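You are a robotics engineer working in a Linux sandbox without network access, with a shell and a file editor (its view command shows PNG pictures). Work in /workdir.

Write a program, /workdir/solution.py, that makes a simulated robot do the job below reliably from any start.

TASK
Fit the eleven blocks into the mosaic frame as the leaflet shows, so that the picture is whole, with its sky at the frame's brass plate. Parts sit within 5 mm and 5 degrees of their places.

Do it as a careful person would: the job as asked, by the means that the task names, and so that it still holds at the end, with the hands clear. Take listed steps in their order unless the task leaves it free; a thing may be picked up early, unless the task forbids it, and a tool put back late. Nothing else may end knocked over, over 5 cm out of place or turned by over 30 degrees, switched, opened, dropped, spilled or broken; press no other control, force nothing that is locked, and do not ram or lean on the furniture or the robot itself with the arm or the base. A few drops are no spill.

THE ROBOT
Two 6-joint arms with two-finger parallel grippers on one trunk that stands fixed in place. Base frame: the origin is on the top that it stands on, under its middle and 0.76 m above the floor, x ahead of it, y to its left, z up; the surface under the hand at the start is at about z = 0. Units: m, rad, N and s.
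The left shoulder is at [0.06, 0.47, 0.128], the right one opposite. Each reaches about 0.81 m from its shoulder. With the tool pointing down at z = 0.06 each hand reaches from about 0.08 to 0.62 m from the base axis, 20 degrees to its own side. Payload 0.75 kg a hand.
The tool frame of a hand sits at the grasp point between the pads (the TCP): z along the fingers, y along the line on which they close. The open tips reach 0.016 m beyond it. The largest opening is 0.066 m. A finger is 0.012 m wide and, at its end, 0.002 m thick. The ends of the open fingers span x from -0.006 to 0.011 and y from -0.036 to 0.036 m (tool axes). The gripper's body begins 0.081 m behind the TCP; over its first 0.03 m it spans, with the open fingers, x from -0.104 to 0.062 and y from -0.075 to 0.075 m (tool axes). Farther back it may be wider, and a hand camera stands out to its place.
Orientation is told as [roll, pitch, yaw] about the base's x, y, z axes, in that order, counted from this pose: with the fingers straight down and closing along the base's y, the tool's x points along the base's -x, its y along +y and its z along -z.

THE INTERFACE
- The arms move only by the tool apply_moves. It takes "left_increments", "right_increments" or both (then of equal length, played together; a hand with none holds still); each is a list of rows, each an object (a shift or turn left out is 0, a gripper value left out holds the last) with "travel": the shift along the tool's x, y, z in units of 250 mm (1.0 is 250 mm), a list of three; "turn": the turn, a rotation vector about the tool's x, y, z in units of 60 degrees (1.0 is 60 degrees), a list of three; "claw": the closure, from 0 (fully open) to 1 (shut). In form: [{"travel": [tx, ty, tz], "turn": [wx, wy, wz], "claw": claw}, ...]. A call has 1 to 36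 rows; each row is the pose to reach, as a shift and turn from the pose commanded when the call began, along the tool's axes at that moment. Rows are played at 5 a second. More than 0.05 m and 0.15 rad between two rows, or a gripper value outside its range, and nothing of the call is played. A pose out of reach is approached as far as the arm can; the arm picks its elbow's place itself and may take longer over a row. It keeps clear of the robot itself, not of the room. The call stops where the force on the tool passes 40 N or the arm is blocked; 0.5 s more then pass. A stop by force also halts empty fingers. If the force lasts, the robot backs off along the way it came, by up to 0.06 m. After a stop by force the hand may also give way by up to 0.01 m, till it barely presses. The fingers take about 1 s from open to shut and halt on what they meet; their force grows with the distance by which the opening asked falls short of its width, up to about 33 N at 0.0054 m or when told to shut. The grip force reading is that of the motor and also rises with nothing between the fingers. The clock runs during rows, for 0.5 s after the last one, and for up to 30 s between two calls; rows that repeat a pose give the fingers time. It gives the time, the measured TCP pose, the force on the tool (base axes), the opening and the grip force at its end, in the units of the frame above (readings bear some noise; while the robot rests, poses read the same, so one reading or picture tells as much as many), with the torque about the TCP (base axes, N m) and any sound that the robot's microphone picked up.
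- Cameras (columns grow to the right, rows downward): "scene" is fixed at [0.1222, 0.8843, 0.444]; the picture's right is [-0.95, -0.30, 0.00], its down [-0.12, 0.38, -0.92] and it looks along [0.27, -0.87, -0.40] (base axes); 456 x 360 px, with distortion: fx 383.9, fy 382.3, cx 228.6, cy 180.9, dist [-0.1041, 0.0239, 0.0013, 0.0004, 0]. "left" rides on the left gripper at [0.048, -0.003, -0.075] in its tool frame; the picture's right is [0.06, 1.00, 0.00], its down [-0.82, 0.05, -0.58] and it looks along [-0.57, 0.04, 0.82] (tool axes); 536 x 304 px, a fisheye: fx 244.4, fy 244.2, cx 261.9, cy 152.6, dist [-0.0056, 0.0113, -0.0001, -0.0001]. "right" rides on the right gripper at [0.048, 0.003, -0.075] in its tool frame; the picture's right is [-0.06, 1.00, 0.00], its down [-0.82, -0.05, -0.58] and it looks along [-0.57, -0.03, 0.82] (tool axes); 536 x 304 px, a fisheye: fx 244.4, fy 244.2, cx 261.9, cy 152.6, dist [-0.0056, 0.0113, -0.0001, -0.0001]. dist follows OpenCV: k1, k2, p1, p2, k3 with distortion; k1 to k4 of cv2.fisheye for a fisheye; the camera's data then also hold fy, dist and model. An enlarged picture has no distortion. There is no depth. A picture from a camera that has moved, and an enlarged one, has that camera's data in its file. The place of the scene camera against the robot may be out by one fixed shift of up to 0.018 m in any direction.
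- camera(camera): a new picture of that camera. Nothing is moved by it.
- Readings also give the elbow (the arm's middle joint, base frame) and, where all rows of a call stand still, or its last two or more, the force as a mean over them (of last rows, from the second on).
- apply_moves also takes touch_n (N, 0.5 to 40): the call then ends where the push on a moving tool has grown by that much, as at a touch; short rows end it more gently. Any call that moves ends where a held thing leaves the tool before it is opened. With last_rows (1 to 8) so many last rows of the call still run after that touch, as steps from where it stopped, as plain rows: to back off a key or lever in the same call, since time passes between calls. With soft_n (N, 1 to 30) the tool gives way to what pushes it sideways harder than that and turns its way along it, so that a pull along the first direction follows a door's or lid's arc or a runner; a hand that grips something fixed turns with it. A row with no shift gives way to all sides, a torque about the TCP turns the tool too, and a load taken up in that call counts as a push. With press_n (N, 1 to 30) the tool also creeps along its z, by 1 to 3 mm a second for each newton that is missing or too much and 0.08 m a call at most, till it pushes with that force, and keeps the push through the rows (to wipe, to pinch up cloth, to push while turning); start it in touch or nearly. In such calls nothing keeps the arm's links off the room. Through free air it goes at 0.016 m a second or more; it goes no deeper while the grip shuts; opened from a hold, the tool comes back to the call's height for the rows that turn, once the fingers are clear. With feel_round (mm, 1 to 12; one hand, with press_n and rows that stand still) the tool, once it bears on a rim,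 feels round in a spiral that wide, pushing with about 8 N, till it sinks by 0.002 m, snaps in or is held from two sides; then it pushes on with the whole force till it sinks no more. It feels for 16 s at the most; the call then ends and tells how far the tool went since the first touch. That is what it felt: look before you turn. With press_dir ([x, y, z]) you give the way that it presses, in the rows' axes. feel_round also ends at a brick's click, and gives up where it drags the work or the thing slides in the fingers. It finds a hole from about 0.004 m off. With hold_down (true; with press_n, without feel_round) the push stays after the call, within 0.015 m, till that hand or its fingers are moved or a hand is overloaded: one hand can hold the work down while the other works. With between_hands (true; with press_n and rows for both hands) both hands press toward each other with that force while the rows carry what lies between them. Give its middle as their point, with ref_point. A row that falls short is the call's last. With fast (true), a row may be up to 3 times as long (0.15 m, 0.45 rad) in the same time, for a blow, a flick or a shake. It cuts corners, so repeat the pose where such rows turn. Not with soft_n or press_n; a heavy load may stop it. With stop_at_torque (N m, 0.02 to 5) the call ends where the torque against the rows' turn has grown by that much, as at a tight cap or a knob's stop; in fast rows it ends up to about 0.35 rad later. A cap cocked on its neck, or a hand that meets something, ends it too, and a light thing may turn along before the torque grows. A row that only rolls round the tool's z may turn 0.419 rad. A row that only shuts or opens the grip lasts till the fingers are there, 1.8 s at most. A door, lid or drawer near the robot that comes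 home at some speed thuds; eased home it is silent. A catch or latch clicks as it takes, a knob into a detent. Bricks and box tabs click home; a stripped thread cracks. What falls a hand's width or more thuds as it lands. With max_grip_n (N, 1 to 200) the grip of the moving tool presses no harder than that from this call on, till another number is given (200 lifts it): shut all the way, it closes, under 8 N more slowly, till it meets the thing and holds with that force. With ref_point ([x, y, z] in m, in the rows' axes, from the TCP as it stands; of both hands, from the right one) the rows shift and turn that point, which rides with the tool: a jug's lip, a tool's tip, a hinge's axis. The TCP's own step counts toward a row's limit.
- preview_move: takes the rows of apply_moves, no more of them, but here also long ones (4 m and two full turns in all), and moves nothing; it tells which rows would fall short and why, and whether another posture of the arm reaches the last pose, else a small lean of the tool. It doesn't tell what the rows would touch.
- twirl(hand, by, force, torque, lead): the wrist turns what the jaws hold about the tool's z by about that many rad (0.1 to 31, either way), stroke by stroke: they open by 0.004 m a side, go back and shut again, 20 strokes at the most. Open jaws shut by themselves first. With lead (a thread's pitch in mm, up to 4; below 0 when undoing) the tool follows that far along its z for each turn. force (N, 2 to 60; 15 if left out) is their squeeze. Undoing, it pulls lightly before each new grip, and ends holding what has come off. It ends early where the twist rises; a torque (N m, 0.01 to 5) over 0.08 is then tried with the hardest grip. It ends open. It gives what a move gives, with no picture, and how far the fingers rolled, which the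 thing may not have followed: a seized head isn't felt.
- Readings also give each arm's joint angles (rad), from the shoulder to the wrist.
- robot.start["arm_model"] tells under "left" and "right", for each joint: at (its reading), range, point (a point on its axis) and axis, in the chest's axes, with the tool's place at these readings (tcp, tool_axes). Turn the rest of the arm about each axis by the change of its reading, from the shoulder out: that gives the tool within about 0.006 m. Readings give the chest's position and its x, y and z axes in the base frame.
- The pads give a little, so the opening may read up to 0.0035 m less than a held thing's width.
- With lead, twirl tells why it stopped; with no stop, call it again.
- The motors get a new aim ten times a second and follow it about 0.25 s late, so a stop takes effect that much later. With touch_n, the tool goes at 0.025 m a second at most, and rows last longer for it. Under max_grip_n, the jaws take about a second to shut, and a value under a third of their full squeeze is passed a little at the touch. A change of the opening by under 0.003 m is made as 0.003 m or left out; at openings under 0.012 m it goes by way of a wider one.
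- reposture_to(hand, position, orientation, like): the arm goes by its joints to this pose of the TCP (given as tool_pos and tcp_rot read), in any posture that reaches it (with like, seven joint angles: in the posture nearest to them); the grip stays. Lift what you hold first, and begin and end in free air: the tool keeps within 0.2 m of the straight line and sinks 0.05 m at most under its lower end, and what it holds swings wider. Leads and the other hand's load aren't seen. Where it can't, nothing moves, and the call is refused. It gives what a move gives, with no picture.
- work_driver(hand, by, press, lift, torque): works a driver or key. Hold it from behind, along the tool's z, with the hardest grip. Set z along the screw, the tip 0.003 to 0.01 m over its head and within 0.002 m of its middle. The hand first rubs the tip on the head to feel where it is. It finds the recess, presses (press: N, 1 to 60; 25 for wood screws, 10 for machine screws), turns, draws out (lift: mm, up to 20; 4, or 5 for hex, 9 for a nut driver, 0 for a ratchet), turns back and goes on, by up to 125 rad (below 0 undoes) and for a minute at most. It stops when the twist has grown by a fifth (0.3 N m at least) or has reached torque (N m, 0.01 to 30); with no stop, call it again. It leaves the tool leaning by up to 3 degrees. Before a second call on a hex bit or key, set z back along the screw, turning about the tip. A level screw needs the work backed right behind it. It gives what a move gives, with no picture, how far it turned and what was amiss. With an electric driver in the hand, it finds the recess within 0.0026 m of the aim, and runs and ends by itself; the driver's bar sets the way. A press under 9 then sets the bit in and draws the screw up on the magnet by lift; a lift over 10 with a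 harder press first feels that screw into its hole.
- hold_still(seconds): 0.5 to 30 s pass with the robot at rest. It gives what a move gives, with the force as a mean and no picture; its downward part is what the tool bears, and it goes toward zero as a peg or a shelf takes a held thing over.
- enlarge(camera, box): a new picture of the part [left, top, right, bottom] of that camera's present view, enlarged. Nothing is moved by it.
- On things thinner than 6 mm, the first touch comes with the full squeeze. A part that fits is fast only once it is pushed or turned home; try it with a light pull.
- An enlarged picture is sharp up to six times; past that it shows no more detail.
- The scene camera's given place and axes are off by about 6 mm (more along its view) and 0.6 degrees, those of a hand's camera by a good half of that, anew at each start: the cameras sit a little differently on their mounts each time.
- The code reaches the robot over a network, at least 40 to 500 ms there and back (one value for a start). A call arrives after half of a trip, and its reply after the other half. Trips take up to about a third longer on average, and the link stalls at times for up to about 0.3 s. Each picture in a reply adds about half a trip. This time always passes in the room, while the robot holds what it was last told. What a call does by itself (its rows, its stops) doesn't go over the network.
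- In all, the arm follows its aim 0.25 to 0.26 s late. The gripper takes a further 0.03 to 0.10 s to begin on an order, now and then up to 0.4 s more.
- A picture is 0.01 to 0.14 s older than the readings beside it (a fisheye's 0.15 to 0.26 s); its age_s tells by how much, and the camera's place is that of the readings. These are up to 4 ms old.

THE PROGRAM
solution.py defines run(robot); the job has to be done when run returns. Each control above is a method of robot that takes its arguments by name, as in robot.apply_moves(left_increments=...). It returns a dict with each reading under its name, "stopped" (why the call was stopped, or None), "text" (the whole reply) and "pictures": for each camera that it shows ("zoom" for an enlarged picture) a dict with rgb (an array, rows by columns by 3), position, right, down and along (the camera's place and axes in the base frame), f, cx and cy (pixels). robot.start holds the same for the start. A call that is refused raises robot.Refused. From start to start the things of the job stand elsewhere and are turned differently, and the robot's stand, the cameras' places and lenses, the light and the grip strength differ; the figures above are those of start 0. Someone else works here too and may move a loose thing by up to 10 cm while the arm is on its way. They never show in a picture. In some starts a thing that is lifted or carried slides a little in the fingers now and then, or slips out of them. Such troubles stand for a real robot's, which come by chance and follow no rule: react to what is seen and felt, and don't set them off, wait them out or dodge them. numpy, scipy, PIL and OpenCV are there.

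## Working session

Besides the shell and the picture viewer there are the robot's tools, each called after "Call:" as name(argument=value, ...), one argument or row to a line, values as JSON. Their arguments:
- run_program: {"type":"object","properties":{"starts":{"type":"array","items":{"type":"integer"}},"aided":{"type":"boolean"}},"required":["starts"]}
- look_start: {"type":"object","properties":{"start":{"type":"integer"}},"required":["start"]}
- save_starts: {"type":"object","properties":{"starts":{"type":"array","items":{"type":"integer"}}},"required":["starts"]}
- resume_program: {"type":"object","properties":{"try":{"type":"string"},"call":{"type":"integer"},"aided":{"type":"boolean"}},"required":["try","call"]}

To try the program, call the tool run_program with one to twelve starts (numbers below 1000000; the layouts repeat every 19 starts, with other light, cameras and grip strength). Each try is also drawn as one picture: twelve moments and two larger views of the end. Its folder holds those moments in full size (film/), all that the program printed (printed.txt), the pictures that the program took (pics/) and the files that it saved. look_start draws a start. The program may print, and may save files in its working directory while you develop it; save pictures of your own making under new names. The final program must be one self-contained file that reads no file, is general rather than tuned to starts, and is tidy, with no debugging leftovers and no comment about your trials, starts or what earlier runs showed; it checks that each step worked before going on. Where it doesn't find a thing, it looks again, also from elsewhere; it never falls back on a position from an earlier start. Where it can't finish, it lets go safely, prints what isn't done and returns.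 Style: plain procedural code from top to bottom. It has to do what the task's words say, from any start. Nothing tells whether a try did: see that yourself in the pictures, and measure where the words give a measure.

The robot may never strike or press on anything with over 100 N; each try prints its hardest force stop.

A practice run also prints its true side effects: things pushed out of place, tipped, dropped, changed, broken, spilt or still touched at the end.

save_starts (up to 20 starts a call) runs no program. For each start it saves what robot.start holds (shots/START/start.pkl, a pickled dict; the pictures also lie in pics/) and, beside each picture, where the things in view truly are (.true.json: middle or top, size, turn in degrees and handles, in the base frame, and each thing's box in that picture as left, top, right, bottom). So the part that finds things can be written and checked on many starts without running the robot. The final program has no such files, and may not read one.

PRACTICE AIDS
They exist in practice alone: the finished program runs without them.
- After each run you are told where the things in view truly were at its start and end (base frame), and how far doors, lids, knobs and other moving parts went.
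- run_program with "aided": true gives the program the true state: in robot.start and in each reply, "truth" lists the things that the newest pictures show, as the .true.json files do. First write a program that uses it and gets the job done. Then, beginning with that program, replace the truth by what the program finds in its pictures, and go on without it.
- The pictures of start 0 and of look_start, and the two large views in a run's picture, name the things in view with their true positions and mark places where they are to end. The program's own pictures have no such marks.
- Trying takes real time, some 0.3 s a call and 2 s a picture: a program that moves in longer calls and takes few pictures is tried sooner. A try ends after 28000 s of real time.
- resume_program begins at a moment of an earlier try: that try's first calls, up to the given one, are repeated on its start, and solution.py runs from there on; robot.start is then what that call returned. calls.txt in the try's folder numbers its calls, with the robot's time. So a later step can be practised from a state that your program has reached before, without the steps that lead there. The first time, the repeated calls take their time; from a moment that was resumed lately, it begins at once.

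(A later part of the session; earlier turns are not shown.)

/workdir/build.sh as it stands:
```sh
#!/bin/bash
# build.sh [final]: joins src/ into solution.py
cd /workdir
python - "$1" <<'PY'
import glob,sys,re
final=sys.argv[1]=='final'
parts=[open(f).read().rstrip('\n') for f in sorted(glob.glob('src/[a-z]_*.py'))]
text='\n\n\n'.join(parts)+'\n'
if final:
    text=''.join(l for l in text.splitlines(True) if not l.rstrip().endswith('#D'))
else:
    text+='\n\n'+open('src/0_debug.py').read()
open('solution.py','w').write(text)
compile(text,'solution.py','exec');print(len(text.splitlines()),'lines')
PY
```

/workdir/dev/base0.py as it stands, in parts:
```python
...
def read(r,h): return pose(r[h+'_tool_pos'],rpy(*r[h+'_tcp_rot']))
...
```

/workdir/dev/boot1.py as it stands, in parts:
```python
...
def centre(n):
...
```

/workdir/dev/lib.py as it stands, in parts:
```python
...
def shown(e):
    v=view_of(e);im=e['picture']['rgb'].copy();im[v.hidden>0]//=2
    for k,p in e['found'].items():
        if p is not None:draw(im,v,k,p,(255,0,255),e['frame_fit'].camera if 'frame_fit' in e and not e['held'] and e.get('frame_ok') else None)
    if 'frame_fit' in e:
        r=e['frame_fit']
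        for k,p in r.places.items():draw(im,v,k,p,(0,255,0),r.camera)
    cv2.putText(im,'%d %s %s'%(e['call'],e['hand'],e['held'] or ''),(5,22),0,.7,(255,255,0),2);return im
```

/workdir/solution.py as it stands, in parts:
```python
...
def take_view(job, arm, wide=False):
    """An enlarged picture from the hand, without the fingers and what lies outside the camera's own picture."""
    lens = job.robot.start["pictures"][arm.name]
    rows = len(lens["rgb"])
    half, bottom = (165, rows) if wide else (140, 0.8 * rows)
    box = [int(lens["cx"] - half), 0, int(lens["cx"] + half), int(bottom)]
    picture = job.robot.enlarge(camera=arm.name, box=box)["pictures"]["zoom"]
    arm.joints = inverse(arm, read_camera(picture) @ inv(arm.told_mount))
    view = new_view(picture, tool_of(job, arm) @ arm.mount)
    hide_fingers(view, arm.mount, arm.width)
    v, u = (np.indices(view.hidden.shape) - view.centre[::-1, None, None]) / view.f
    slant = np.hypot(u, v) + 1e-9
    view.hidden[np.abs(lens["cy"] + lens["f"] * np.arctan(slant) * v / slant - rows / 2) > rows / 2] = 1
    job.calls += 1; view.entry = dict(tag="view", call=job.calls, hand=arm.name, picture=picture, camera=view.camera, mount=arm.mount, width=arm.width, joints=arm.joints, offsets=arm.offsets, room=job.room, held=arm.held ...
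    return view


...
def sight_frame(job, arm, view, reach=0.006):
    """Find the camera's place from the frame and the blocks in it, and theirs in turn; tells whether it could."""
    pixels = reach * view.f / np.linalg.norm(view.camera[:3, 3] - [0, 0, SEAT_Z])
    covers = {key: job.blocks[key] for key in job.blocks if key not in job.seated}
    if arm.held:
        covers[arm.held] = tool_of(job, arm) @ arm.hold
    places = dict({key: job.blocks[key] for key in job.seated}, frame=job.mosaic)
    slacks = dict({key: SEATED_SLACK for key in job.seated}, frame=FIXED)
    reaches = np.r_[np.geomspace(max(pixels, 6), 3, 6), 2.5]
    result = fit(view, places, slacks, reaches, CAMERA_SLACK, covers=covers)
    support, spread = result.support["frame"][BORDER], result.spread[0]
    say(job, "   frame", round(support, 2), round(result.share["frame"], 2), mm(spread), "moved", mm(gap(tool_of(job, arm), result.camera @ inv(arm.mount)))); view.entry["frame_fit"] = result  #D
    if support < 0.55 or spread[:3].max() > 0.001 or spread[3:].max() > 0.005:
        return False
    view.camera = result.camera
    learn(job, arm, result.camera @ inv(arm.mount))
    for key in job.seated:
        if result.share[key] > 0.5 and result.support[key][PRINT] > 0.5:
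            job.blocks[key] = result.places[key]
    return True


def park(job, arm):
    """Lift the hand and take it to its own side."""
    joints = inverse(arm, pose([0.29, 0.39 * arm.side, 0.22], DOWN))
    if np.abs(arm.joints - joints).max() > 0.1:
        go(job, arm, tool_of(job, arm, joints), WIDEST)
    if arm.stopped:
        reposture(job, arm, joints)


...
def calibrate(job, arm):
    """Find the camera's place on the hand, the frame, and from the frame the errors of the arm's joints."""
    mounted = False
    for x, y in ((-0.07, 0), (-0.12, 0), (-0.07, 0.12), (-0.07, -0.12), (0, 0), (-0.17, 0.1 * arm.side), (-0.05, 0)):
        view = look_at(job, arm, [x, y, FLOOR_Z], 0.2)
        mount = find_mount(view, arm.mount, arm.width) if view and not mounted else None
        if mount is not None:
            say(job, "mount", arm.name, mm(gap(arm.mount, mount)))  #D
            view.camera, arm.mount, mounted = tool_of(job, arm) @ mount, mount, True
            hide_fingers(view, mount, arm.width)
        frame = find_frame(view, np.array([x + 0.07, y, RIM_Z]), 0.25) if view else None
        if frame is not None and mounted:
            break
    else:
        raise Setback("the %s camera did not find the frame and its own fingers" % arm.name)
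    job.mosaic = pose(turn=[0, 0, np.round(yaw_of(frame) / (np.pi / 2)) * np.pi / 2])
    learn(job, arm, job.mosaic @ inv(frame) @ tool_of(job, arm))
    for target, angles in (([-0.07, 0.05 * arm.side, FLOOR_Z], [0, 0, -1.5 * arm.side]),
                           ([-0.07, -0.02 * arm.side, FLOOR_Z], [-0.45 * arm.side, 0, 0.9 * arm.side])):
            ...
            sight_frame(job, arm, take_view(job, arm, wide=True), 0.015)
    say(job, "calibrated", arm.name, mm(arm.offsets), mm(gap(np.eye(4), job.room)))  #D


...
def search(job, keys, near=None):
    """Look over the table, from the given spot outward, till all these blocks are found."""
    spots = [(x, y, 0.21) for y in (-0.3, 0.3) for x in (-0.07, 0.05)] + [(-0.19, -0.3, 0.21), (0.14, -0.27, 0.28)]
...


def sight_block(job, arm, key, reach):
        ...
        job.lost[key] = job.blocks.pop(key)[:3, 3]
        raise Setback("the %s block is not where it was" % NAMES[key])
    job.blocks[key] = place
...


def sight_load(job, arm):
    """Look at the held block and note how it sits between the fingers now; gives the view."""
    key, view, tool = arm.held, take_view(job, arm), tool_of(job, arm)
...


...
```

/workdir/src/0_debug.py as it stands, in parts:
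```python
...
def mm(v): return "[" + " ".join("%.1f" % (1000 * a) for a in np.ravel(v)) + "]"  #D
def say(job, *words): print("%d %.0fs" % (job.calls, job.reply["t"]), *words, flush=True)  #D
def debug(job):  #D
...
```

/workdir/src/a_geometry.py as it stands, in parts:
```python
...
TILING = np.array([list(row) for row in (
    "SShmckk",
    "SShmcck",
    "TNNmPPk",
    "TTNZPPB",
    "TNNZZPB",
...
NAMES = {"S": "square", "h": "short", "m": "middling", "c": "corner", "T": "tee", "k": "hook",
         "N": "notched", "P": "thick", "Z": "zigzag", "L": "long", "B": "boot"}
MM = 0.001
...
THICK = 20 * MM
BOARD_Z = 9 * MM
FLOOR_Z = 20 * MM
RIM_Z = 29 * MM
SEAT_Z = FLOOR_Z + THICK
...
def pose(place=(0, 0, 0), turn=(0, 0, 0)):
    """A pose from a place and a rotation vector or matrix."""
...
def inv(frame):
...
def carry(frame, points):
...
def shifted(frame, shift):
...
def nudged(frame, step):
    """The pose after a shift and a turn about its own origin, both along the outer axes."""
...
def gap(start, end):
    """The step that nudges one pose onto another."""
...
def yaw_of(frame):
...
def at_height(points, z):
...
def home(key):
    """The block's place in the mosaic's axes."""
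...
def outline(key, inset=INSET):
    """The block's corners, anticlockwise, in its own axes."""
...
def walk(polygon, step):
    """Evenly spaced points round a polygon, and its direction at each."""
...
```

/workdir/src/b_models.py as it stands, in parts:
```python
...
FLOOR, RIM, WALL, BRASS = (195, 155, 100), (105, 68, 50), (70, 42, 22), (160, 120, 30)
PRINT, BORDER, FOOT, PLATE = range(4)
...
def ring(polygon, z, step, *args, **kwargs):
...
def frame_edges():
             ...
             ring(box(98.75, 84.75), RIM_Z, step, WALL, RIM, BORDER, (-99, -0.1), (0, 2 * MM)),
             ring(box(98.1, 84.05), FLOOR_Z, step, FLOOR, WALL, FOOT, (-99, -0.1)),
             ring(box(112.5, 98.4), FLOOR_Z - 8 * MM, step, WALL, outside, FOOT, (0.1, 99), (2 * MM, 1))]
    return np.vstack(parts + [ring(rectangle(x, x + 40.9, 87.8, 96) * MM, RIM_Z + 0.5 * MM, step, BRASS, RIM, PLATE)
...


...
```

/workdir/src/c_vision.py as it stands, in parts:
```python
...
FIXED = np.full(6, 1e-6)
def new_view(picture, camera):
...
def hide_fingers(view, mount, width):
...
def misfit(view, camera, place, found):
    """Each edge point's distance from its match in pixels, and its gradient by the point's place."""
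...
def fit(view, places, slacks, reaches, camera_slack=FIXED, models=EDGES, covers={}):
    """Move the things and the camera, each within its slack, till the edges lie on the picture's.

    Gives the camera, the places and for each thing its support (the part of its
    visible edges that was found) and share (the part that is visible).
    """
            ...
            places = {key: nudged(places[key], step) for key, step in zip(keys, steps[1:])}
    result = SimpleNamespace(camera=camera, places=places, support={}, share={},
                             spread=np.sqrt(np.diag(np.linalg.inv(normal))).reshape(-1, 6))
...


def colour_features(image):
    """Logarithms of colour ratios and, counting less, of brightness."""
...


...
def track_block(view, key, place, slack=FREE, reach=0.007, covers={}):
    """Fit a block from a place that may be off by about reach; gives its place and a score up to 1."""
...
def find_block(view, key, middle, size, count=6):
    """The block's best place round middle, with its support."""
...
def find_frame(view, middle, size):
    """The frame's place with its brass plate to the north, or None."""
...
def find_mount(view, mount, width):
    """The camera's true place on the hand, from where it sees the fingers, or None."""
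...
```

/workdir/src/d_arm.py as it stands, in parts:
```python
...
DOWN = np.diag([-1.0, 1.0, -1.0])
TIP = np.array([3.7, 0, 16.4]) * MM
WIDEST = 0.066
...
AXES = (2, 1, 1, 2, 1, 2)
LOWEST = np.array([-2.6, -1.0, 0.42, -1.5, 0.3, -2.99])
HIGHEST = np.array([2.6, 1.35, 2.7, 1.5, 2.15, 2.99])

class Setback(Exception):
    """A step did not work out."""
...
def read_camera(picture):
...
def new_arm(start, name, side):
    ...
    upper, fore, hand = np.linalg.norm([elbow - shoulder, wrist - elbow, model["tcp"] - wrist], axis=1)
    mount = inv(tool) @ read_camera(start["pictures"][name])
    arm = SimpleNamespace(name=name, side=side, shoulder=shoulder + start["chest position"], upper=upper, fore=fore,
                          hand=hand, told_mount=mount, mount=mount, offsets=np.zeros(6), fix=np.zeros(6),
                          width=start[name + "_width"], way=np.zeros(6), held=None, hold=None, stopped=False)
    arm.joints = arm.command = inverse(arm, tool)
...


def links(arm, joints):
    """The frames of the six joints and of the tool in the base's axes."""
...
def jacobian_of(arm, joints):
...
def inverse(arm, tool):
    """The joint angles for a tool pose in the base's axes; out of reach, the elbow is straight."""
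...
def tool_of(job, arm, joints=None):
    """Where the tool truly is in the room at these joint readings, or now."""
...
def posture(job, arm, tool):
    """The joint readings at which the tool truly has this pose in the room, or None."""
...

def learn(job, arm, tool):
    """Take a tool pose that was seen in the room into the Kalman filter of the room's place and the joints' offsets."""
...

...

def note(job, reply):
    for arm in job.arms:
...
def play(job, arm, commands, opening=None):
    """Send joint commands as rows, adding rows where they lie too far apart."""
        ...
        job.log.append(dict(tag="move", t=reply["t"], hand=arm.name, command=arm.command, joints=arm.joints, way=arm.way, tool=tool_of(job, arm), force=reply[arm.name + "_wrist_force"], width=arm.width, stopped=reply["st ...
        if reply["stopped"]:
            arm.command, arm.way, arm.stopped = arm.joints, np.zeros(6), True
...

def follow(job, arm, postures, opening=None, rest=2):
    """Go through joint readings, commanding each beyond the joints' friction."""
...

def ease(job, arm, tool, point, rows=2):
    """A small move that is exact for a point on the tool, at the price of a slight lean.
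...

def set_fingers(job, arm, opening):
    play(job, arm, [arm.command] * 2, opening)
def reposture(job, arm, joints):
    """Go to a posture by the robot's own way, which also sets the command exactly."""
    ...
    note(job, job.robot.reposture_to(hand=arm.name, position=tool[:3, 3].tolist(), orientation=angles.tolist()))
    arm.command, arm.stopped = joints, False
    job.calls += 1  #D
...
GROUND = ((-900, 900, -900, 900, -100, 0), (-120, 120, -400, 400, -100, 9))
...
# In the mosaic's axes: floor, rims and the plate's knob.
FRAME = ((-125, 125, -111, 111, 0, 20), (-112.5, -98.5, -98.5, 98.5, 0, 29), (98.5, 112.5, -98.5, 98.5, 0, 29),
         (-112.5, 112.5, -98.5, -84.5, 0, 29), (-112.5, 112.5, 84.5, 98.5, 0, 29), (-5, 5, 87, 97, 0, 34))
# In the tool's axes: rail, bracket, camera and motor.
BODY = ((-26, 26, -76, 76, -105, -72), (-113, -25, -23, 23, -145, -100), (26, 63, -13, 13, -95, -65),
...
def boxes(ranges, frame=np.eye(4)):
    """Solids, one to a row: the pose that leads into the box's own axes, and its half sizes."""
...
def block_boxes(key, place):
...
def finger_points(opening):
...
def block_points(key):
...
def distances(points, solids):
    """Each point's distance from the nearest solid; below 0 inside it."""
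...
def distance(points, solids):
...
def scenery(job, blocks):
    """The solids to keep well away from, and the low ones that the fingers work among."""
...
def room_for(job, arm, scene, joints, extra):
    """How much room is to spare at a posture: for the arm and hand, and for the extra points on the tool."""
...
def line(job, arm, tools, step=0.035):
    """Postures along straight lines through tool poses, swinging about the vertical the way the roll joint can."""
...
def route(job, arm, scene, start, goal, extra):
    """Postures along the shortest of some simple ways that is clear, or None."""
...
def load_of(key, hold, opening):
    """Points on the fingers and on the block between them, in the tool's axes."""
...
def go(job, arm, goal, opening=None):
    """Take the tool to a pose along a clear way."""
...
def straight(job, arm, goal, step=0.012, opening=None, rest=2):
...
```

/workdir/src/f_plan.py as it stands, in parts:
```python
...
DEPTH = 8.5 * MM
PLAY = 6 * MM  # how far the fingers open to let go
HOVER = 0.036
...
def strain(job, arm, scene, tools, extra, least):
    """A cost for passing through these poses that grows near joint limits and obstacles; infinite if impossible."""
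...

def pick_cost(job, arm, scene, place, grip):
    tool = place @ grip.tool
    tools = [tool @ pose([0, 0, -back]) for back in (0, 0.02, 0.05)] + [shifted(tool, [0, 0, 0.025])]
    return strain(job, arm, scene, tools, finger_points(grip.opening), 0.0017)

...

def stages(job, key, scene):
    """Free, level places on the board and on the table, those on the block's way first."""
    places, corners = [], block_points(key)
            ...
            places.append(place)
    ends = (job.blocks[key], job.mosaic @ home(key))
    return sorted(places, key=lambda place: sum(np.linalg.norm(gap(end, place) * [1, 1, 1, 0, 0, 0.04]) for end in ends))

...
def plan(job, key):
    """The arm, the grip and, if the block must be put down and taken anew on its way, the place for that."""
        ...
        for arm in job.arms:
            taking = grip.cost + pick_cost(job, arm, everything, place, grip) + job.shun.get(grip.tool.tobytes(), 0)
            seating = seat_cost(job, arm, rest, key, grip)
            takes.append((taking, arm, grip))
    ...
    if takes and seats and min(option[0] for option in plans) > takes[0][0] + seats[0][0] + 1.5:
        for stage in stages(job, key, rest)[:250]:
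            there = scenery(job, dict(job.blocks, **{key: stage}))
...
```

```bash
cd /workdir
python - <<'E'
import re
def sub(path, old, new):
    s=open(path).read(); assert s.count(old)==1,(path,old,s.count(old)); open(path,'w').write(s.replace(old,new))
def between(path, a, b, new):
    s=open(path).read(); i=s.index(a); j=s.index(b,i) if b else len(s); open(path,'w').write(s[:i]+new+s[j:])
sub('src/a_geometry.py','FLOOR_Z = 20 * MM\nRIM_Z = 29 * MM','FLOOR_Z = 21 * MM\nRIM_Z = 31 * MM')
sub('src/b_models.py','ring(box(98.1, 84.05), FLOOR_Z, step','ring(box(98.1, 84.05), RIM_Z - 9 * MM, step')
sub('src/b_models.py','FLOOR_Z - 8 * MM','RIM_Z - 17 * MM')
d='src/d_arm.py'
sub(d,'LOWEST = np.array([-2.6,','LOWEST = np.array([-1.31,')
sub(d,'HIGHEST = np.array([2.6, 1.35, 2.7, 1.5, 2.15, 2.99])','''HIGHEST = np.array([1.31, 1.35, 2.7, 1.5, 2.15, 2.99])
SCATTER = np.array([0.0015, 0.0025, 0.005, 0.0015, 0.0022, 0.0015])  # of a joint's small steps
JOINT_SETS = np.array(list(np.ndindex(2, 2, 2, 2, 2, 2)))''')
sub(d,'held=None, hold=None, stopped=False)','held=None, hold=None, astray=False)')
between(d,'def learn(','def note(','''def learn(job, arm, tool, doubt=np.zeros((6, 6))):
    """Take a tool pose that was seen in the room into the Kalman filter of the room's place and the joints' offsets."""
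    seen, joints = job.room @ tool, arm.joints + arm.offsets
    slope = np.zeros((6, 18))
    slope[:, :6] = -np.eye(6)
    slope[:3, 3:6] = -np.cross(np.eye(3), seen[:3, 3] - job.room[:3, 3]).T
    first = 6 + 6 * job.arms.index(arm)
    slope[:, first:first + 6] = jacobian_of(arm, joints)
    job.doubt[:6, :6] += np.diag([0.0001, 0.0001, 0, 0, 0, 0.0003]) ** 2  # the board may slide
    noise = doubt + np.diag([0.0012] * 3 + [0.006] * 3) ** 2
    gain = job.doubt @ slope.T @ np.linalg.inv(slope @ job.doubt @ slope.T + noise)
    steps = (gain @ gap(links(arm, joints)[-1], seen)).reshape(3, 6)
    job.doubt = job.doubt - gain @ slope @ job.doubt
    job.room = nudged(job.room, steps[0])
    for each, step in zip(job.arms, steps[1:]):
        each.offsets, each.fix = each.offsets + step, np.zeros(6)
    arm.fix = gap(tool_of(job, arm), tool)


def lag(arm, joints, way):
    """How far weight and friction leave each joint from its command when it last turned the given way."""
    radius = arm.upper * np.sin(joints[1]) + arm.fore * np.sin(joints[1] + joints[2])
    return (np.array([0, 0.037 * radius, 0.008, 0, 0, 0])
            - way * np.array([0.0027, 0.028 * radius, 0.007, 0.0027, 0.003, 0.0025]))


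''')
between(d,'        if reply["stopped"]:','def follow(','''        if reply["stopped"] or "out of reach" in reply["text"]:
            arm.way, arm.astray = np.zeros(6), True
            arm.command = arm.joints - (0 if reply["stopped"] else lag(arm, arm.joints, arm.way))
            raise Setback("the %s arm was stopped: %s" % (arm.name, reply["stopped"] or "out of reach"))


''')
between(d,'def ease(','def set_fingers(','''def inch(job, arm, tool, point, leeway):
    """One small step toward a pose, exact to about leeway for a point on the tool; tells whether one was of use.

    Every joint that turns adds its scatter, so only those turn that do more good
    than that. The others are commanded to the middle of their friction, where they stick.
    """
    leeway = np.array([leeway, leeway, 0.0013, 0.012, 0.012, leeway / 0.05])
    now = job.room @ tool_of(job, arm)
    error = gap(now @ pose(point), job.room @ tool @ pose(point)) / leeway
    slope = jacobian_of(arm, arm.joints + arm.offsets)
    slope[:3] += np.cross(slope[3:].T, now[:3, :3] @ point).T
    slopes = slope / leeway[:, None] * JOINT_SETS[:, None]
    steps = np.linalg.pinv(slopes) @ error * JOINT_SETS
    costs = ((error - (slopes @ steps[..., None])[..., 0]) ** 2).sum(1) + ((slopes * SCATTER) ** 2).sum((1, 2)) / 2
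    step = steps[np.argmin(costs)]
    say(job, "      inch", mm(error * leeway), "step", mm(step), job.reply[arm.name + "_wrist_force"])  #D
    if step.any():
        arm.way = np.where(step, np.sign(step), np.sign(arm.way) * [0, 0.5, 0, 0, 0, 0])
        play(job, arm, [arm.joints + step - lag(arm, arm.joints, arm.way)] * 2)
    return step.any()


def raised(arm, tool, height):
    """The pose from which the shoulder alone lowers the tool by this height onto the given one."""
    step = jacobian_of(arm, arm.joints)[:, 1]
    return nudged(tool, step * height / step[2])


def settle(job, arm, tool, point, leeway, steps=4):
    for _ in range(steps):
        if not inch(job, arm, tool, point, leeway):
            break


def sink(job, arm, tool, point, leeway, depth):
    """Go down through a pose to this depth below it, in gentle steps and only while well in line."""
    for _ in range(12):
        height = carry(tool_of(job, arm), point)[2] - carry(tool, point)[2]
        if height < 0.001 - depth:
            break
        off = gap(raised(arm, tool, height) @ pose(point), tool_of(job, arm) @ pose(point))
        in_line = np.linalg.norm(off[[0, 1, 5]] * [1, 1, 0.04]) < 1.3 * leeway or height < -0.0015
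        if in_line or not inch(job, arm, raised(arm, tool, height), point, leeway):
            inch(job, arm, raised(arm, tool, min(max(height - 0.004, -depth), height - 0.003)), point, max(leeway, 0.0006))


''')
sub(d,'arm.command, arm.stopped = joints, False','arm.command, arm.astray = joints, False')
between(d,'FRAME = (','# In the tool','''FRAME = ((-125, 125, -111, 111, 0, 21), (-112.5, -98.5, -98.5, 98.5, 0, 31), (98.5, 112.5, -98.5, 98.5, 0, 31),
         (-112.5, 112.5, -98.5, -84.5, 0, 31), (-112.5, 112.5, 84.5, 98.5, 0, 31), (-5, 5, 87, 97, 0, 36))
''')
s=open(d).read()
s+='''

def back_off(job, arm):
    """Lift the hand clear of what it works among, and put its command right after a stop."""
    tool, scene = tool_of(job, arm), scenery(job, {})
    if tool[2, 3] < 0.08:
        goals = [shifted(tool, shift) for shift in ([0, 0, 0.03], -0.03 * tool[:3, 2], [-0.02, 0, 0.025])]
        postures = [posture(job, arm, goal) for goal in goals]
        rooms = [-1 if joints is None else min(room_for(job, arm, scene, joints, TIP[None])[0], 0) for joints in postures]
        if max(rooms) > -1:
            follow(job, arm, np.linspace(arm.joints, postures[np.argmax(rooms)], 4)[1:])
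        else:
            follow(job, arm, [arm.joints - [0, 0.06, 0, 0, 0, 0]])
    if arm.astray:
        reposture(job, arm, arm.command)
'''
open(d,'w').write(s)

c='src/c_vision.py'
between(c,'    result = SimpleNamespace(camera=camera','def colour_features','''    result = SimpleNamespace(camera=camera, places=places, support={}, share={}, doubt=np.linalg.inv(normal)[:6, :6])
    hits = []
    for key, found in matches.items():
        hit = found.good & (np.abs(misfit(view, camera, places[key], found)[0]) < max(0.8, reaches[-1] / 4))
        result.support[key] = [hit[found.group == g].sum() / (np.sum(found.group == g) + 4) for g in range(4)]
        result.share[key] = found.share
        hits += list(hit[found.group <= BORDER])
    result.agreement = sum(hits) / (len(hits) + 20)
    return result


''')
sub(c,'''    Gives the camera, the places and for each thing its support (the part of its
    visible edges that was found) and share (the part that is visible).''','''    Gives the camera with its doubt, the places, for each thing its support (the part of
    its visible edges that was found) and share (the part that is visible), and the agreement of all.''')
E
cat > src/e_look.py <<'E'
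# ---------------------------------------------------------------- looking

SURE, LIKELY, POSSIBLE = 0.7, 0.6, 0.5
SEATED_SLACK = np.array([0.001, 0.001, 0.0002, 0.003, 0.003, 0.02])
HELD_SLACK = np.array([0.003, 0.003, 0.003, 0.02, 0.02, 0.03])


def take_view(job, arm):
    """An enlarged picture from the hand, without the fingers and what lies outside the camera's own picture."""
    lens = job.robot.start["pictures"][arm.name]
    rows = len(lens["rgb"])
    box = [int(lens["cx"] - 165), 0, int(lens["cx"] + 165), rows]
    picture = job.robot.enlarge(camera=arm.name, box=box)["pictures"]["zoom"]
    arm.joints = inverse(arm, read_camera(picture) @ inv(arm.told_mount))
    view = new_view(picture, tool_of(job, arm) @ arm.mount)
    hide_fingers(view, arm.mount, arm.width)
    v, u = (np.indices(view.hidden.shape) - view.centre[::-1, None, None]) / view.f
    slant = np.hypot(u, v) + 1e-9
    view.hidden[np.abs(lens["cy"] + lens["f"] * np.arctan(slant) * v / slant - rows / 2) > rows / 2] = 1
    job.calls += 1; view.entry = dict(tag="view", call=job.calls, hand=arm.name, picture=picture, camera=view.camera, mount=arm.mount, width=arm.width, joints=arm.joints, offsets=arm.offsets, room=job.room, held=arm.held, hold=arm.hold, blocks=dict(job.blocks), seated=list(job.seated), truth=job.truth(), found={}); job.log.append(view.entry)  #D
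    return view


def viewpoint(target, angles, back):
    return pose(target, Rotation.from_euler("xyz", angles).as_matrix() @ DOWN) @ pose([0, 0, -back])


def covers_of(job, key):
    return {other: job.blocks[other] for other in job.blocks if other != key}


def sight_frame(job, arm, view, reaches=(0.004, 0.012)):
    """Find the camera's place from the frame and the blocks in it, and theirs in turn; tells whether it could."""
    covers = {key: job.blocks[key] for key in job.blocks if key not in job.seated}
    if arm.held:
        covers[arm.held] = tool_of(job, arm) @ arm.hold
    places = dict({key: job.blocks[key] for key in job.seated}, frame=job.mosaic)
    slacks = dict({key: SEATED_SLACK for key in job.seated}, frame=FIXED)
    results = []
    for reach in reaches:
        pixels = reach * view.f / (1.2 * (view.camera[2, 3] - SEAT_Z))
        results.append(fit(view, places, slacks, np.r_[np.geomspace(max(pixels, 6), 3, 6), 2.5],
                           reach * np.array([0.7, 0.7, 0.7, 3, 3, 3]), covers=covers))
        if results[-1].agreement > SURE:
            break
    result = max(results, key=lambda each: each.agreement)
    say(job, "   frame", [round(r.agreement, 2) for r in results], round(result.support["frame"][BORDER], 2), round(result.share["frame"], 2), mm(np.diag(result.doubt) ** 0.5), "moved", mm(gap(tool_of(job, arm), result.camera @ inv(arm.mount)))); view.entry["frame_fit"] = result  #D
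    if result.agreement < POSSIBLE:
        return False
    view.camera = result.camera
    learn(job, arm, result.camera @ inv(arm.mount), result.doubt)
    for key in job.seated:
        if result.share[key] > 0.25 and result.support[key][PRINT] > POSSIBLE:
            job.blocks[key] = result.places[key]
    return True


def park(job, arm):
    """Lift the hand and take it to its own side."""
    joints = inverse(arm, pose([0.29, 0.39 * arm.side, 0.22], DOWN))
    if np.abs(arm.joints - joints).max() > 0.1:
        go(job, arm, tool_of(job, arm, joints), None if arm.held else WIDEST)


def make_way(job, arm):
    park(job, job.arms[1 - job.arms.index(arm)])


def look_at(job, arm, target, back):
    """A view of a spot from as nearly above as the arm can get, or None."""
    make_way(job, arm)
    scene, load = scenery(job, job.blocks), finger_points(WIDEST)
    leans = sorted(np.mgrid[-2:3, -2:3].reshape(2, -1).T * 0.22, key=np.linalg.norm)
    for roll, pitch in leans:
        goal = viewpoint(target, [roll, pitch, 0], back)
        joints = posture(job, arm, goal)
        if joints is not None and joints[2] > 0.6 and min(room_for(job, arm, scene, joints, load)) > 0.015:
            go(job, arm, goal, WIDEST)
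            return take_view(job, arm)
    return None


def calibrate(job, arm):
    """Find the camera's place on the hand, the frame, and from the frame the errors of the arm's joints."""
    mounted = False
    for x, y in ((-0.07, 0), (-0.12, 0), (-0.07, 0.12), (-0.07, -0.12), (0, 0), (-0.17, 0.1 * arm.side), (-0.05, 0)):
        view = look_at(job, arm, [x, y, FLOOR_Z], 0.2)
        mount = find_mount(view, arm.mount, arm.width) if view and not mounted else None
        if mount is not None:
            say(job, "mount", arm.name, mm(gap(arm.mount, mount)))  #D
            view.camera, arm.mount, mounted = tool_of(job, arm) @ mount, mount, True
            hide_fingers(view, mount, arm.width)
        frame = find_frame(view, np.array([x + 0.07, y, RIM_Z]), 0.25) if view else None
        if frame is not None and mounted:
            break
    else:
        raise Setback("the %s camera did not find the frame and its own fingers" % arm.name)
    job.mosaic = pose(turn=[0, 0, np.round(yaw_of(frame) / (np.pi / 2)) * np.pi / 2])
    learn(job, arm, job.mosaic @ inv(frame) @ tool_of(job, arm), np.diag([0.002] * 3 + [0.007] * 3) ** 2)
    for x, y, roll, yaw in ((-0.06, 0.05, 0, -1.5), (-0.05, 0, -0.45, 0.9), (0.02, 0.17, 0.2, -1.7)):
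        goal = viewpoint([x, y * arm.side, FLOOR_Z], [roll * arm.side, 0, yaw * arm.side], 0.11)
        if route(job, arm, scenery(job, job.blocks), tool_of(job, arm), goal, finger_points(WIDEST)):
            go(job, arm, goal)
            sight_frame(job, arm, take_view(job, arm), (0.012, 0.025))
    say(job, "calibrated", arm.name, mm(arm.offsets), mm(gap(np.eye(4), job.room)))  #D


def search(job, keys, near=None):
    """Look over the table, from the given spot outward, till all these blocks are found."""
    spots = [(x, y, 0.21) for y in (-0.3, 0.3) for x in (-0.07, 0.05)] + [(-0.19, -0.3, 0.21), (0.14, -0.27, 0.28)]
    spots += [(x, y, 0.21) for y in (0.3, -0.1, 0.1, -0.42, 0.42) for x in (-0.2, -0.11, -0.01, 0.08)]
    if near is not None:
        spots = [(near[0] + x, near[1], 0.2) for x in (-0.02, -0.11, 0.06)] + sorted(
            spots, key=lambda spot: np.hypot(spot[0] - near[0], spot[1] - near[1]))
    scores = dict.fromkeys(keys, 0)
    for count, (x, y, back) in enumerate(spots):
        wanted = [key for key in keys if scores[key] < (SURE if count < 5 and near is None else LIKELY)]
        if not wanted:
            break
        arm = job.arms[int(carry(job.room, [x, y, 0])[1] < 0)]
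        view = look_at(job, arm, [x, y, 0.03], back)
        for key in wanted if view else ():
            for level in (0.028,) if near is None else (0.028, 0.055):
                place, score = find_block(view, key, np.array([x + 0.04, y, level]), 0.22)
                if score > max(scores[key], LIKELY):
                    job.blocks[key], scores[key] = place, score
                    say(job, "found", key, round(score, 2), "off", job.off(key, place)); view.entry["found"][key] = place  #D
                if scores[key] > SURE:
                    break


def sight_block(job, arm, key, reach):
    """Look at a block near the hand and note where it and those beside it are now; tells how far it seems moved."""
    view, before = take_view(job, arm), job.blocks[key]
    if np.abs(before[:2, 3]).max() < 0.11:
        sight_frame(job, arm, view)
    place, score = track_block(view, key, before, reach=reach, covers=covers_of(job, key))
    if score < SURE:
        place, score = max((place, score), find_block(view, key, before[:3, 3], 0.12), key=lambda found: found[1])
    say(job, "  sight", key, round(score, 2), "moved", mm(gap(before, place)), "off", job.off(key, place)); view.entry["found"][key] = place  #D
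    if score < POSSIBLE:
        job.lost[key] = job.blocks.pop(key)[:3, 3]
        raise Setback("the %s block is not where it was" % NAMES[key])
    job.blocks[key] = place
    for other, was in covers_of(job, key).items():
        if other not in job.seated and np.linalg.norm(gap(was, place)[:3]) < 0.13:
            now, score = track_block(view, other, was, reach=max(reach, 0.006), covers=covers_of(job, other))
            if score > SURE:
                job.blocks[other] = now
                view.entry["found"][other] = now  #D
    return np.abs(gap(before, place)[:3]).max()


def sight_load(job, arm):
    """Look at the held block and note how it sits between the fingers now; gives the view."""
    key, view, tool = arm.held, take_view(job, arm), tool_of(job, arm)
    place, score = track_block(view, key, tool @ arm.hold, HELD_SLACK, 0.003)
    if score < SURE:
        place, score = max([(place, score)] + [
            track_block(view, key, tool @ pose(TIP, [0, pitch, 0]) @ pose([0, 0, 0.003] - TIP) @ arm.hold, reach=0.008)
            for pitch in (0, -0.2, 0.2, -0.45, 0.45)], key=lambda found: found[1])
    say(job, "   load", key, round(score, 2), "width", arm.width, "slid", mm(gap(arm.hold, inv(tool) @ place)), "off", job.off(key, place)); view.entry["found"][key] = place  #D
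    if score < POSSIBLE or arm.width < 0.02:
        raise Setback("the %s block is not seen in the hand" % NAMES[key])
    arm.hold = inv(tool) @ place
    return view
E
cat > src/g_task.py <<'E'
# ---------------------------------------------------------------- handling the blocks

# Where to leave each block, east and north of its place in millimetres, so that those to come have room.
LEAVE = {"S": (-1.5, 1.5), "h": (-2, 1.5), "m": (0, 1.5), "c": (1, -0.5), "T": (-1.5, -0.5), "k": (1.5, 1.5),
         "N": (-2.5, 0), "P": (2.5, 1), "Z": (0, 0.5), "L": (-1, 0), "B": (0, 0)}


def pick(job, arm, key, grip):
    """Close in on the block, looking twice on the way, take it and lift it."""
    make_way(job, arm)
    go(job, arm, job.blocks[key] @ grip.tool @ pose([0, 0, -0.05]), grip.opening)
    for back, reach in ((DEPTH + 0.007, 0.012), (0, 0.003)):
        moved = sight_block(job, arm, key, reach)
        scene, tool = scenery(job, job.blocks), job.blocks[key] @ grip.tool
        if moved > reach + 0.002 or pick_cost(job, arm, scene, job.blocks[key], grip, 0.0005) == np.inf:
            raise Setback("the %s block lies differently than was thought" % NAMES[key])
        if back:
            straight(job, arm, tool @ pose([0, 0, -back]))
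    job.tried.append((key, grip.tool))
    leeway = np.clip(distance(carry(tool, finger_points(grip.opening)), scene.low) / 4, 0.0005, 0.001)
    settle(job, arm, tool @ pose([0, 0, -DEPTH - 0.004]), TIP, leeway, 3)
    inch(job, arm, tool @ pose([0, 0, -0.004]), TIP, leeway)
    settle(job, arm, tool, TIP, leeway, 4)
    say(job, "  at grip", mm(gap(tool @ pose(TIP), tool_of(job, arm) @ pose(TIP))))  #D
    if gap(tool @ pose(TIP), tool_of(job, arm) @ pose(TIP))[2] > 0.003:
        raise Setback("the fingers did not get down beside the %s block" % NAMES[key])
    set_fingers(job, arm, 0)
    if abs(arm.width - grip.width + 0.0015) > 0.004:
        set_fingers(job, arm, grip.opening)
        raise Setback("the fingers missed the %s block" % NAMES[key])
    arm.held, arm.hold = key, inv(tool_of(job, arm)) @ job.blocks.pop(key)
    arm.hold[1, 3] -= carry(arm.hold @ grip.tool, TIP)[1]
    straight(job, arm, shifted(tool, [0, 0, 0.025]))
    sight_load(job, arm)
    job.tried.pop()


def let_go(job, arm):
    """Open the fingers a little, lift the hand off the block and see where the block has come to lie."""
    key, tool = arm.held, tool_of(job, arm)
    job.blocks[key], arm.held = resting(job, key, tool @ arm.hold), None
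    set_fingers(job, arm, min(arm.width + PLAY + 0.002, WIDEST))
    inch(job, arm, shifted(tool, [0, 0, 0.012]), TIP, 0.001)
    straight(job, arm, shifted(tool, [0, 0, 0.025]), rest=0)
    back = shifted(tool, [0, 0, 0.025]) @ pose([0, 0, -0.02])
    if strain(job, arm, scenery(job, job.blocks), [back], finger_points(WIDEST), 0.002) < np.inf:
        straight(job, arm, back, opening=WIDEST, rest=3)
    sight_block(job, arm, key, 0.006)


def resting(job, key, place):
    """The place lowered till the block meets something."""
    points, solids = block_points(key), scenery(job, covers_of(job, key)).low
    drop = next((z for z in np.arange(0, 0.3, MM) if distance(carry(place, points) - [0, 0, z], solids) < -0.0015), 0)
    return shifted(place, [0, 0, -max(drop - 0.002, 0)])


def foot_of(arm):
    return carry(arm.hold, [0, 0, -THICK])


def set_down(job, arm, place):
    go(job, arm, shifted(place, [0, 0, HOVER]) @ inv(arm.hold))
    sight_load(job, arm)
    straight(job, arm, shifted(place, [0, 0, 0.007]) @ inv(arm.hold))
    sink(job, arm, place @ inv(arm.hold), foot_of(arm), 0.002, 0)
    let_go(job, arm)


def put_aside(job, arm):
    """Set the held block down on the nearest free place."""
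    key, tool, scene = arm.held, tool_of(job, arm), scenery(job, job.blocks)
    grip = SimpleNamespace(tool=inv(arm.hold), opening=min(arm.width + 0.015, WIDEST))
    for stage in stages(job, key, scene, [tool @ arm.hold]):
        if pick_cost(job, arm, scene, stage, grip) < 0.5 and route(
                job, arm, scene, tool, shifted(stage @ grip.tool, [0, 0, HOVER]), load_of(key, arm.hold, arm.width)):
            set_down(job, arm, stage)
            return
    raise Setback("no free place for the %s block" % NAMES[key])


def spot(job, key, east, north, up, yaw=0):
    """The block's pose in the room when it is this far from its place."""
    return job.mosaic @ home(key) @ pose([east, north, up], [0, 0, yaw])


def entry(job, key):
    """East, north and yaw at which the block best passes between its neighbours, and the room it has there."""
    solids = np.vstack([boxes(GROUND)] + [block_boxes(other, job.blocks[other]) for other in job.seated])
    points = at_height(np.vstack([outline(key), walk(outline(key), 0.003)[0]]), -THICK / 2)

    def room(shift):
        return distances(carry(spot(job, key, *shift[:2] * MM, 0, shift[2] / 50), points), solids) / MM

    best = minimize(lambda shift: np.exp(-room(shift) / 0.7).sum() + 0.03 * (shift ** 2 * [1, 1, 4]).sum(),
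                    np.zeros(3), method="Powell").x
    return best * [MM, MM, 1 / 50], room(best).min() * MM


def sight_both(job, arm):
    """Look at the held block and the frame; gives the heights of the block's lowest and highest corner over the floor."""
    if not sight_frame(job, arm, sight_load(job, arm)):
        print("frame not seen")  #D
    say(job, "   NOW", mm(gap(home(arm.held) @ pose([0, 0, -THICK]), inv(job.mosaic) @ tool_of(job, arm) @ arm.hold @ pose([0, 0, -THICK]))), "off", job.off(arm.held, tool_of(job, arm) @ arm.hold))  #D
    heights = carry(tool_of(job, arm) @ arm.hold, at_height(outline(arm.held), -THICK))[:, 2] - FLOOR_Z
    return heights.min(), heights.max()


def pass_neighbours(job, arm, attempt):
    """Lower the held block's foot between the blocks that lie in the frame; gives east, north and yaw."""
    key = arm.held
    for height in (0.005, None):
        sight_both(job, arm)
        shift, room = entry(job, key)
        leeway = np.clip(room / 3, 0.0003, 0.001)
        say(job, "  entry", mm(shift), "room", mm(room))  #D
        shift[:2] += 0.0006 * (attempt > 1) * np.array([np.cos(2.4 * attempt), np.sin(2.4 * attempt)])
        tool = spot(job, key, *shift[:2], THICK, shift[2]) @ inv(arm.hold)
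        if height:
            settle(job, arm, raised(arm, tool, height), foot_of(arm), max(leeway, 0.0005))
    sink(job, arm, tool, foot_of(arm), leeway, 0.0045)
    if sight_both(job, arm)[1] > THICK - 0.0015 and room < 0.01:
        raise Setback("the %s block caught on a neighbour" % NAMES[key])
    return shift


def pass_rim(job, arm, east, north, yaw):
    """Move the held block clear of the rim, which is lower, and down as far as the fingers can go; gives that height."""
    key = arm.held
    rows, columns = np.nonzero(TILING == key)
    inward = np.array([int(0 in columns) - int(6 in columns), int(5 in rows) - int(0 in rows)])
    east, north = np.where(inward, np.maximum(0.001, inward * [east, north]) * inward, [east, north])
    tool = spot(job, key, east, north, RIM_Z - FLOOR_Z, 0 if inward.any() else yaw) @ inv(arm.hold)
    fingers, scene = carry(inv(arm.hold), finger_points(arm.width + PLAY + 0.003)), scenery(job, job.blocks)
    rise = next((z for z in np.arange(0.001, 0.012, 0.0005)
                 if distance(carry(spot(job, key, east, north, z), fingers), scene.low) > 0), 0.012)
    say(job, "  rise", mm(rise))  #D
    sink(job, arm, tool, foot_of(arm), 0.0005, RIM_Z - FLOOR_Z - rise)
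    if sight_both(job, arm)[1] > max(rise + 0.0035, 0.007):
        raise Setback("the %s block caught on the rim" % NAMES[key])
    return rise


def insert(job, arm, attempt):
    key = arm.held
    go(job, arm, spot(job, key, 0, 0, HOVER) @ inv(arm.hold))
    rise = pass_rim(job, arm, *pass_neighbours(job, arm, attempt))
    settle(job, arm, spot(job, key, *np.array(LEAVE[key]) * MM, rise) @ inv(arm.hold), foot_of(arm), 0.0005, 3)
    let_go(job, arm)


def is_seated(job, key):
    place = inv(job.mosaic) @ job.blocks[key]
    off, heights = gap(home(key), place), carry(place, at_height(outline(key), 0))[:, 2]
    if np.hypot(*off[:2]) < 0.05: say(job, "SEAT", key, mm(off), mm(heights - SEAT_Z))  #D
    return np.hypot(*off[:2]) < 0.0045 and abs(off[5]) < 0.06 and heights.max() < SEAT_Z + 0.003


def advance(job, key):
    """Take one block one step on: find it, put it where it can be taken better, or fit it."""
    for arm in job.arms:
        if arm.held:
            sight_load(job, arm)
            job.attempts[key] += 1
            if job.attempts[key] % 4 and arm.held == key and can_seat(job, arm):
                insert(job, arm, job.attempts[key])
            else:
                put_aside(job, arm)
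            return
    if key not in job.blocks:
        search(job, [key], job.lost.get(key))
    if key not in job.blocks:
        raise Setback("the %s block was not found" % NAMES[key])
    if is_seated(job, key):
        job.seated.append(key)
        return
    steps = plan(job, key)
    if steps is None:
        raise Setback("the %s block cannot be gripped" % NAMES[key])
    arm, grip, stage = steps
    pick(job, arm, key, grip)
    if stage is not None:
        set_down(job, arm, stage)
    elif can_seat(job, arm):
        insert(job, arm, job.attempts[key])


def recover(job):
    """After a setback, note a block that has left the hand and get the hands clear."""
    for arm in job.arms:
        if arm.held and arm.width < 0.02:
            job.blocks[arm.held] = resting(job, arm.held, tool_of(job, arm) @ arm.hold)
            job.lost[arm.held], arm.held = job.blocks.pop(arm.held)[:3, 3], None
        back_off(job, arm)


def run(robot):
    job = SimpleNamespace(robot=robot, arms=[new_arm(robot.start, "left", 1), new_arm(robot.start, "right", -1)],
                          room=pose([0.33, -0.04, 0]), mosaic=np.eye(4), blocks={}, seated=[], lost={}, tried=[],
                          attempts=dict.fromkeys(NAMES, 0),
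                          doubt=np.diag([0.1, 0.1, 0.001, 0.001, 0.001, 0.02] + ([0.04] * 5 + [0.06]) * 2) ** 2)
    debug(job)  #D
    try:
        for arm in job.arms:
            reposture(job, arm, inverse(arm, pose([0.29, 0.39 * arm.side, 0.22], DOWN)))
        for arm in job.arms:
            calibrate(job, arm)
        search(job, list(NAMES))
        for key in NAMES:
            for _ in range(10):
                try:
                    if key not in job.seated:
                        advance(job, key)
                except Setback as why:
                    say(job, "SETBACK", why)  #D
                    recover(job)
            if key not in job.seated:
                break
        for arm in job.arms:
            park(job, arm)
    except Setback as why:
        print("Not done:", why)
    finally:  #D
        say(job, "END", "".join(job.seated)); pickle.dump(job.log, open("log.pkl", "wb"))  #D
E
python - <<'E'
def sub(path, old, new):
    s=open(path).read(); assert s.count(old)==1,(path,old,s.count(old)); open(path,'w').write(s.replace(old,new))
f='/workdir/src/f_plan.py'
sub(f,'def pick_cost(job, arm, scene, place, grip):','def pick_cost(job, arm, scene, place, grip, least=0.0017):')
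sub(f,'finger_points(grip.opening), 0.0017)','finger_points(grip.opening), least)')
sub(f,'def stages(job, key, scene):\n    """Free, level places on the board and on the table, those on the block\'s way first."""','''def can_seat(job, arm):
    """Whether the hand can bring its block home as it holds it now."""
    tool = job.mosaic @ home(arm.held) @ inv(arm.hold)
    postures = [posture(job, arm, shifted(tool, [0, 0, z])) for z in (0.005, HOVER)]
    return all(joints is not None and room_for(job, arm, scenery(job, job.blocks), joints, TIP[None])[0] > -0.004
               for joints in postures)


def stages(job, key, scene, ends):
    """Free, level places on the board and on the table, those nearest to the given ones first."""''')
sub(f,'    ends = (job.blocks[key], job.mosaic @ home(key))\n','')
sub(f,'stages(job, key, rest)[:250]','stages(job, key, rest, [place, job.mosaic @ home(key)])[:250]')
sub(f,'''            taking = grip.cost + pick_cost(job, arm, everything, place, grip) + job.shun.get(grip.tool.tobytes(), 0)
''','''            failures = sum(other == key and np.abs(tool - grip.tool).max() < 0.1 for other, tool in job.tried)
            taking = grip.cost + pick_cost(job, arm, everything, place, grip) + 0.6 * failures
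''')
E
cat dev/t7.py; ./build.sh
```

```text
import pickle,time,sys,os,glob
for _f in sorted(glob.glob('/workdir/src/[a-f]_*.py'))+['/workdir/src/0_debug.py']: exec(compile(open(_f).read(),_f,'exec'))
import json
def layout(s):
    T={}
    for c in ('scene','left','right'):
        for t in json.load(open(f'/workdir/shots/{s}/pics/000_{c}.true.json'))['things']:T[t['name']]=t
    return T
def true_place(t,f):
    P=pose(np.array(t['centre'])-[*f[:2],0],[0,0,np.radians(t['yaw'])])
    if t['tilt']:
        x,y=P[:2,3];dx,dy=abs(x)-.12,abs(y)-.4
        axis=np.array([0,np.sign(x),0]) if dx>dy else np.array([-np.sign(y),0,0])
        P=nudged(P,np.r_[0,0,0,axis*np.radians(t['tilt'])])
    return P@pose([0,0,.01])
def fake(s):
    S=pickle.load(open(f'/workdir/shots/{s}/start.pkl','rb'));T=layout(s);f=T['mosaic frame']['centre']
    job=SimpleNamespace(robot=SimpleNamespace(start=S),room=pose([*f[:2],0]),mosaic=pose(turn=[0,0,-np.pi/2]),arms=[new_arm(S,'left',1),new_arm(S,'right',-1)],seated=[],shun={},calls=0,reply=S)
    job.blocks={k:true_place(T[n+' mosaic block'],f) for k,n in NAMES.items()}
    for a in job.arms:a.joints=inverse(a,pose([.29,.39*a.side,.22],DOWN))
    return job
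if __name__=='__main__':
  for s in map(int,sys.argv[1:]):
    job=fake(s);print('start',s,job.room[:2,3]);t0=time.time()
    for k in NAMES:
        for i in range(3):
            p=plan(job,k)
            if p is None:print('NO PLAN',k);break
            if p[2] is None:break
            job.blocks[k]=p[2]
        job.blocks[k]=job.mosaic@home(k);job.seated.append(k)
    print('time',time.time()-t0)
1474 lines
```

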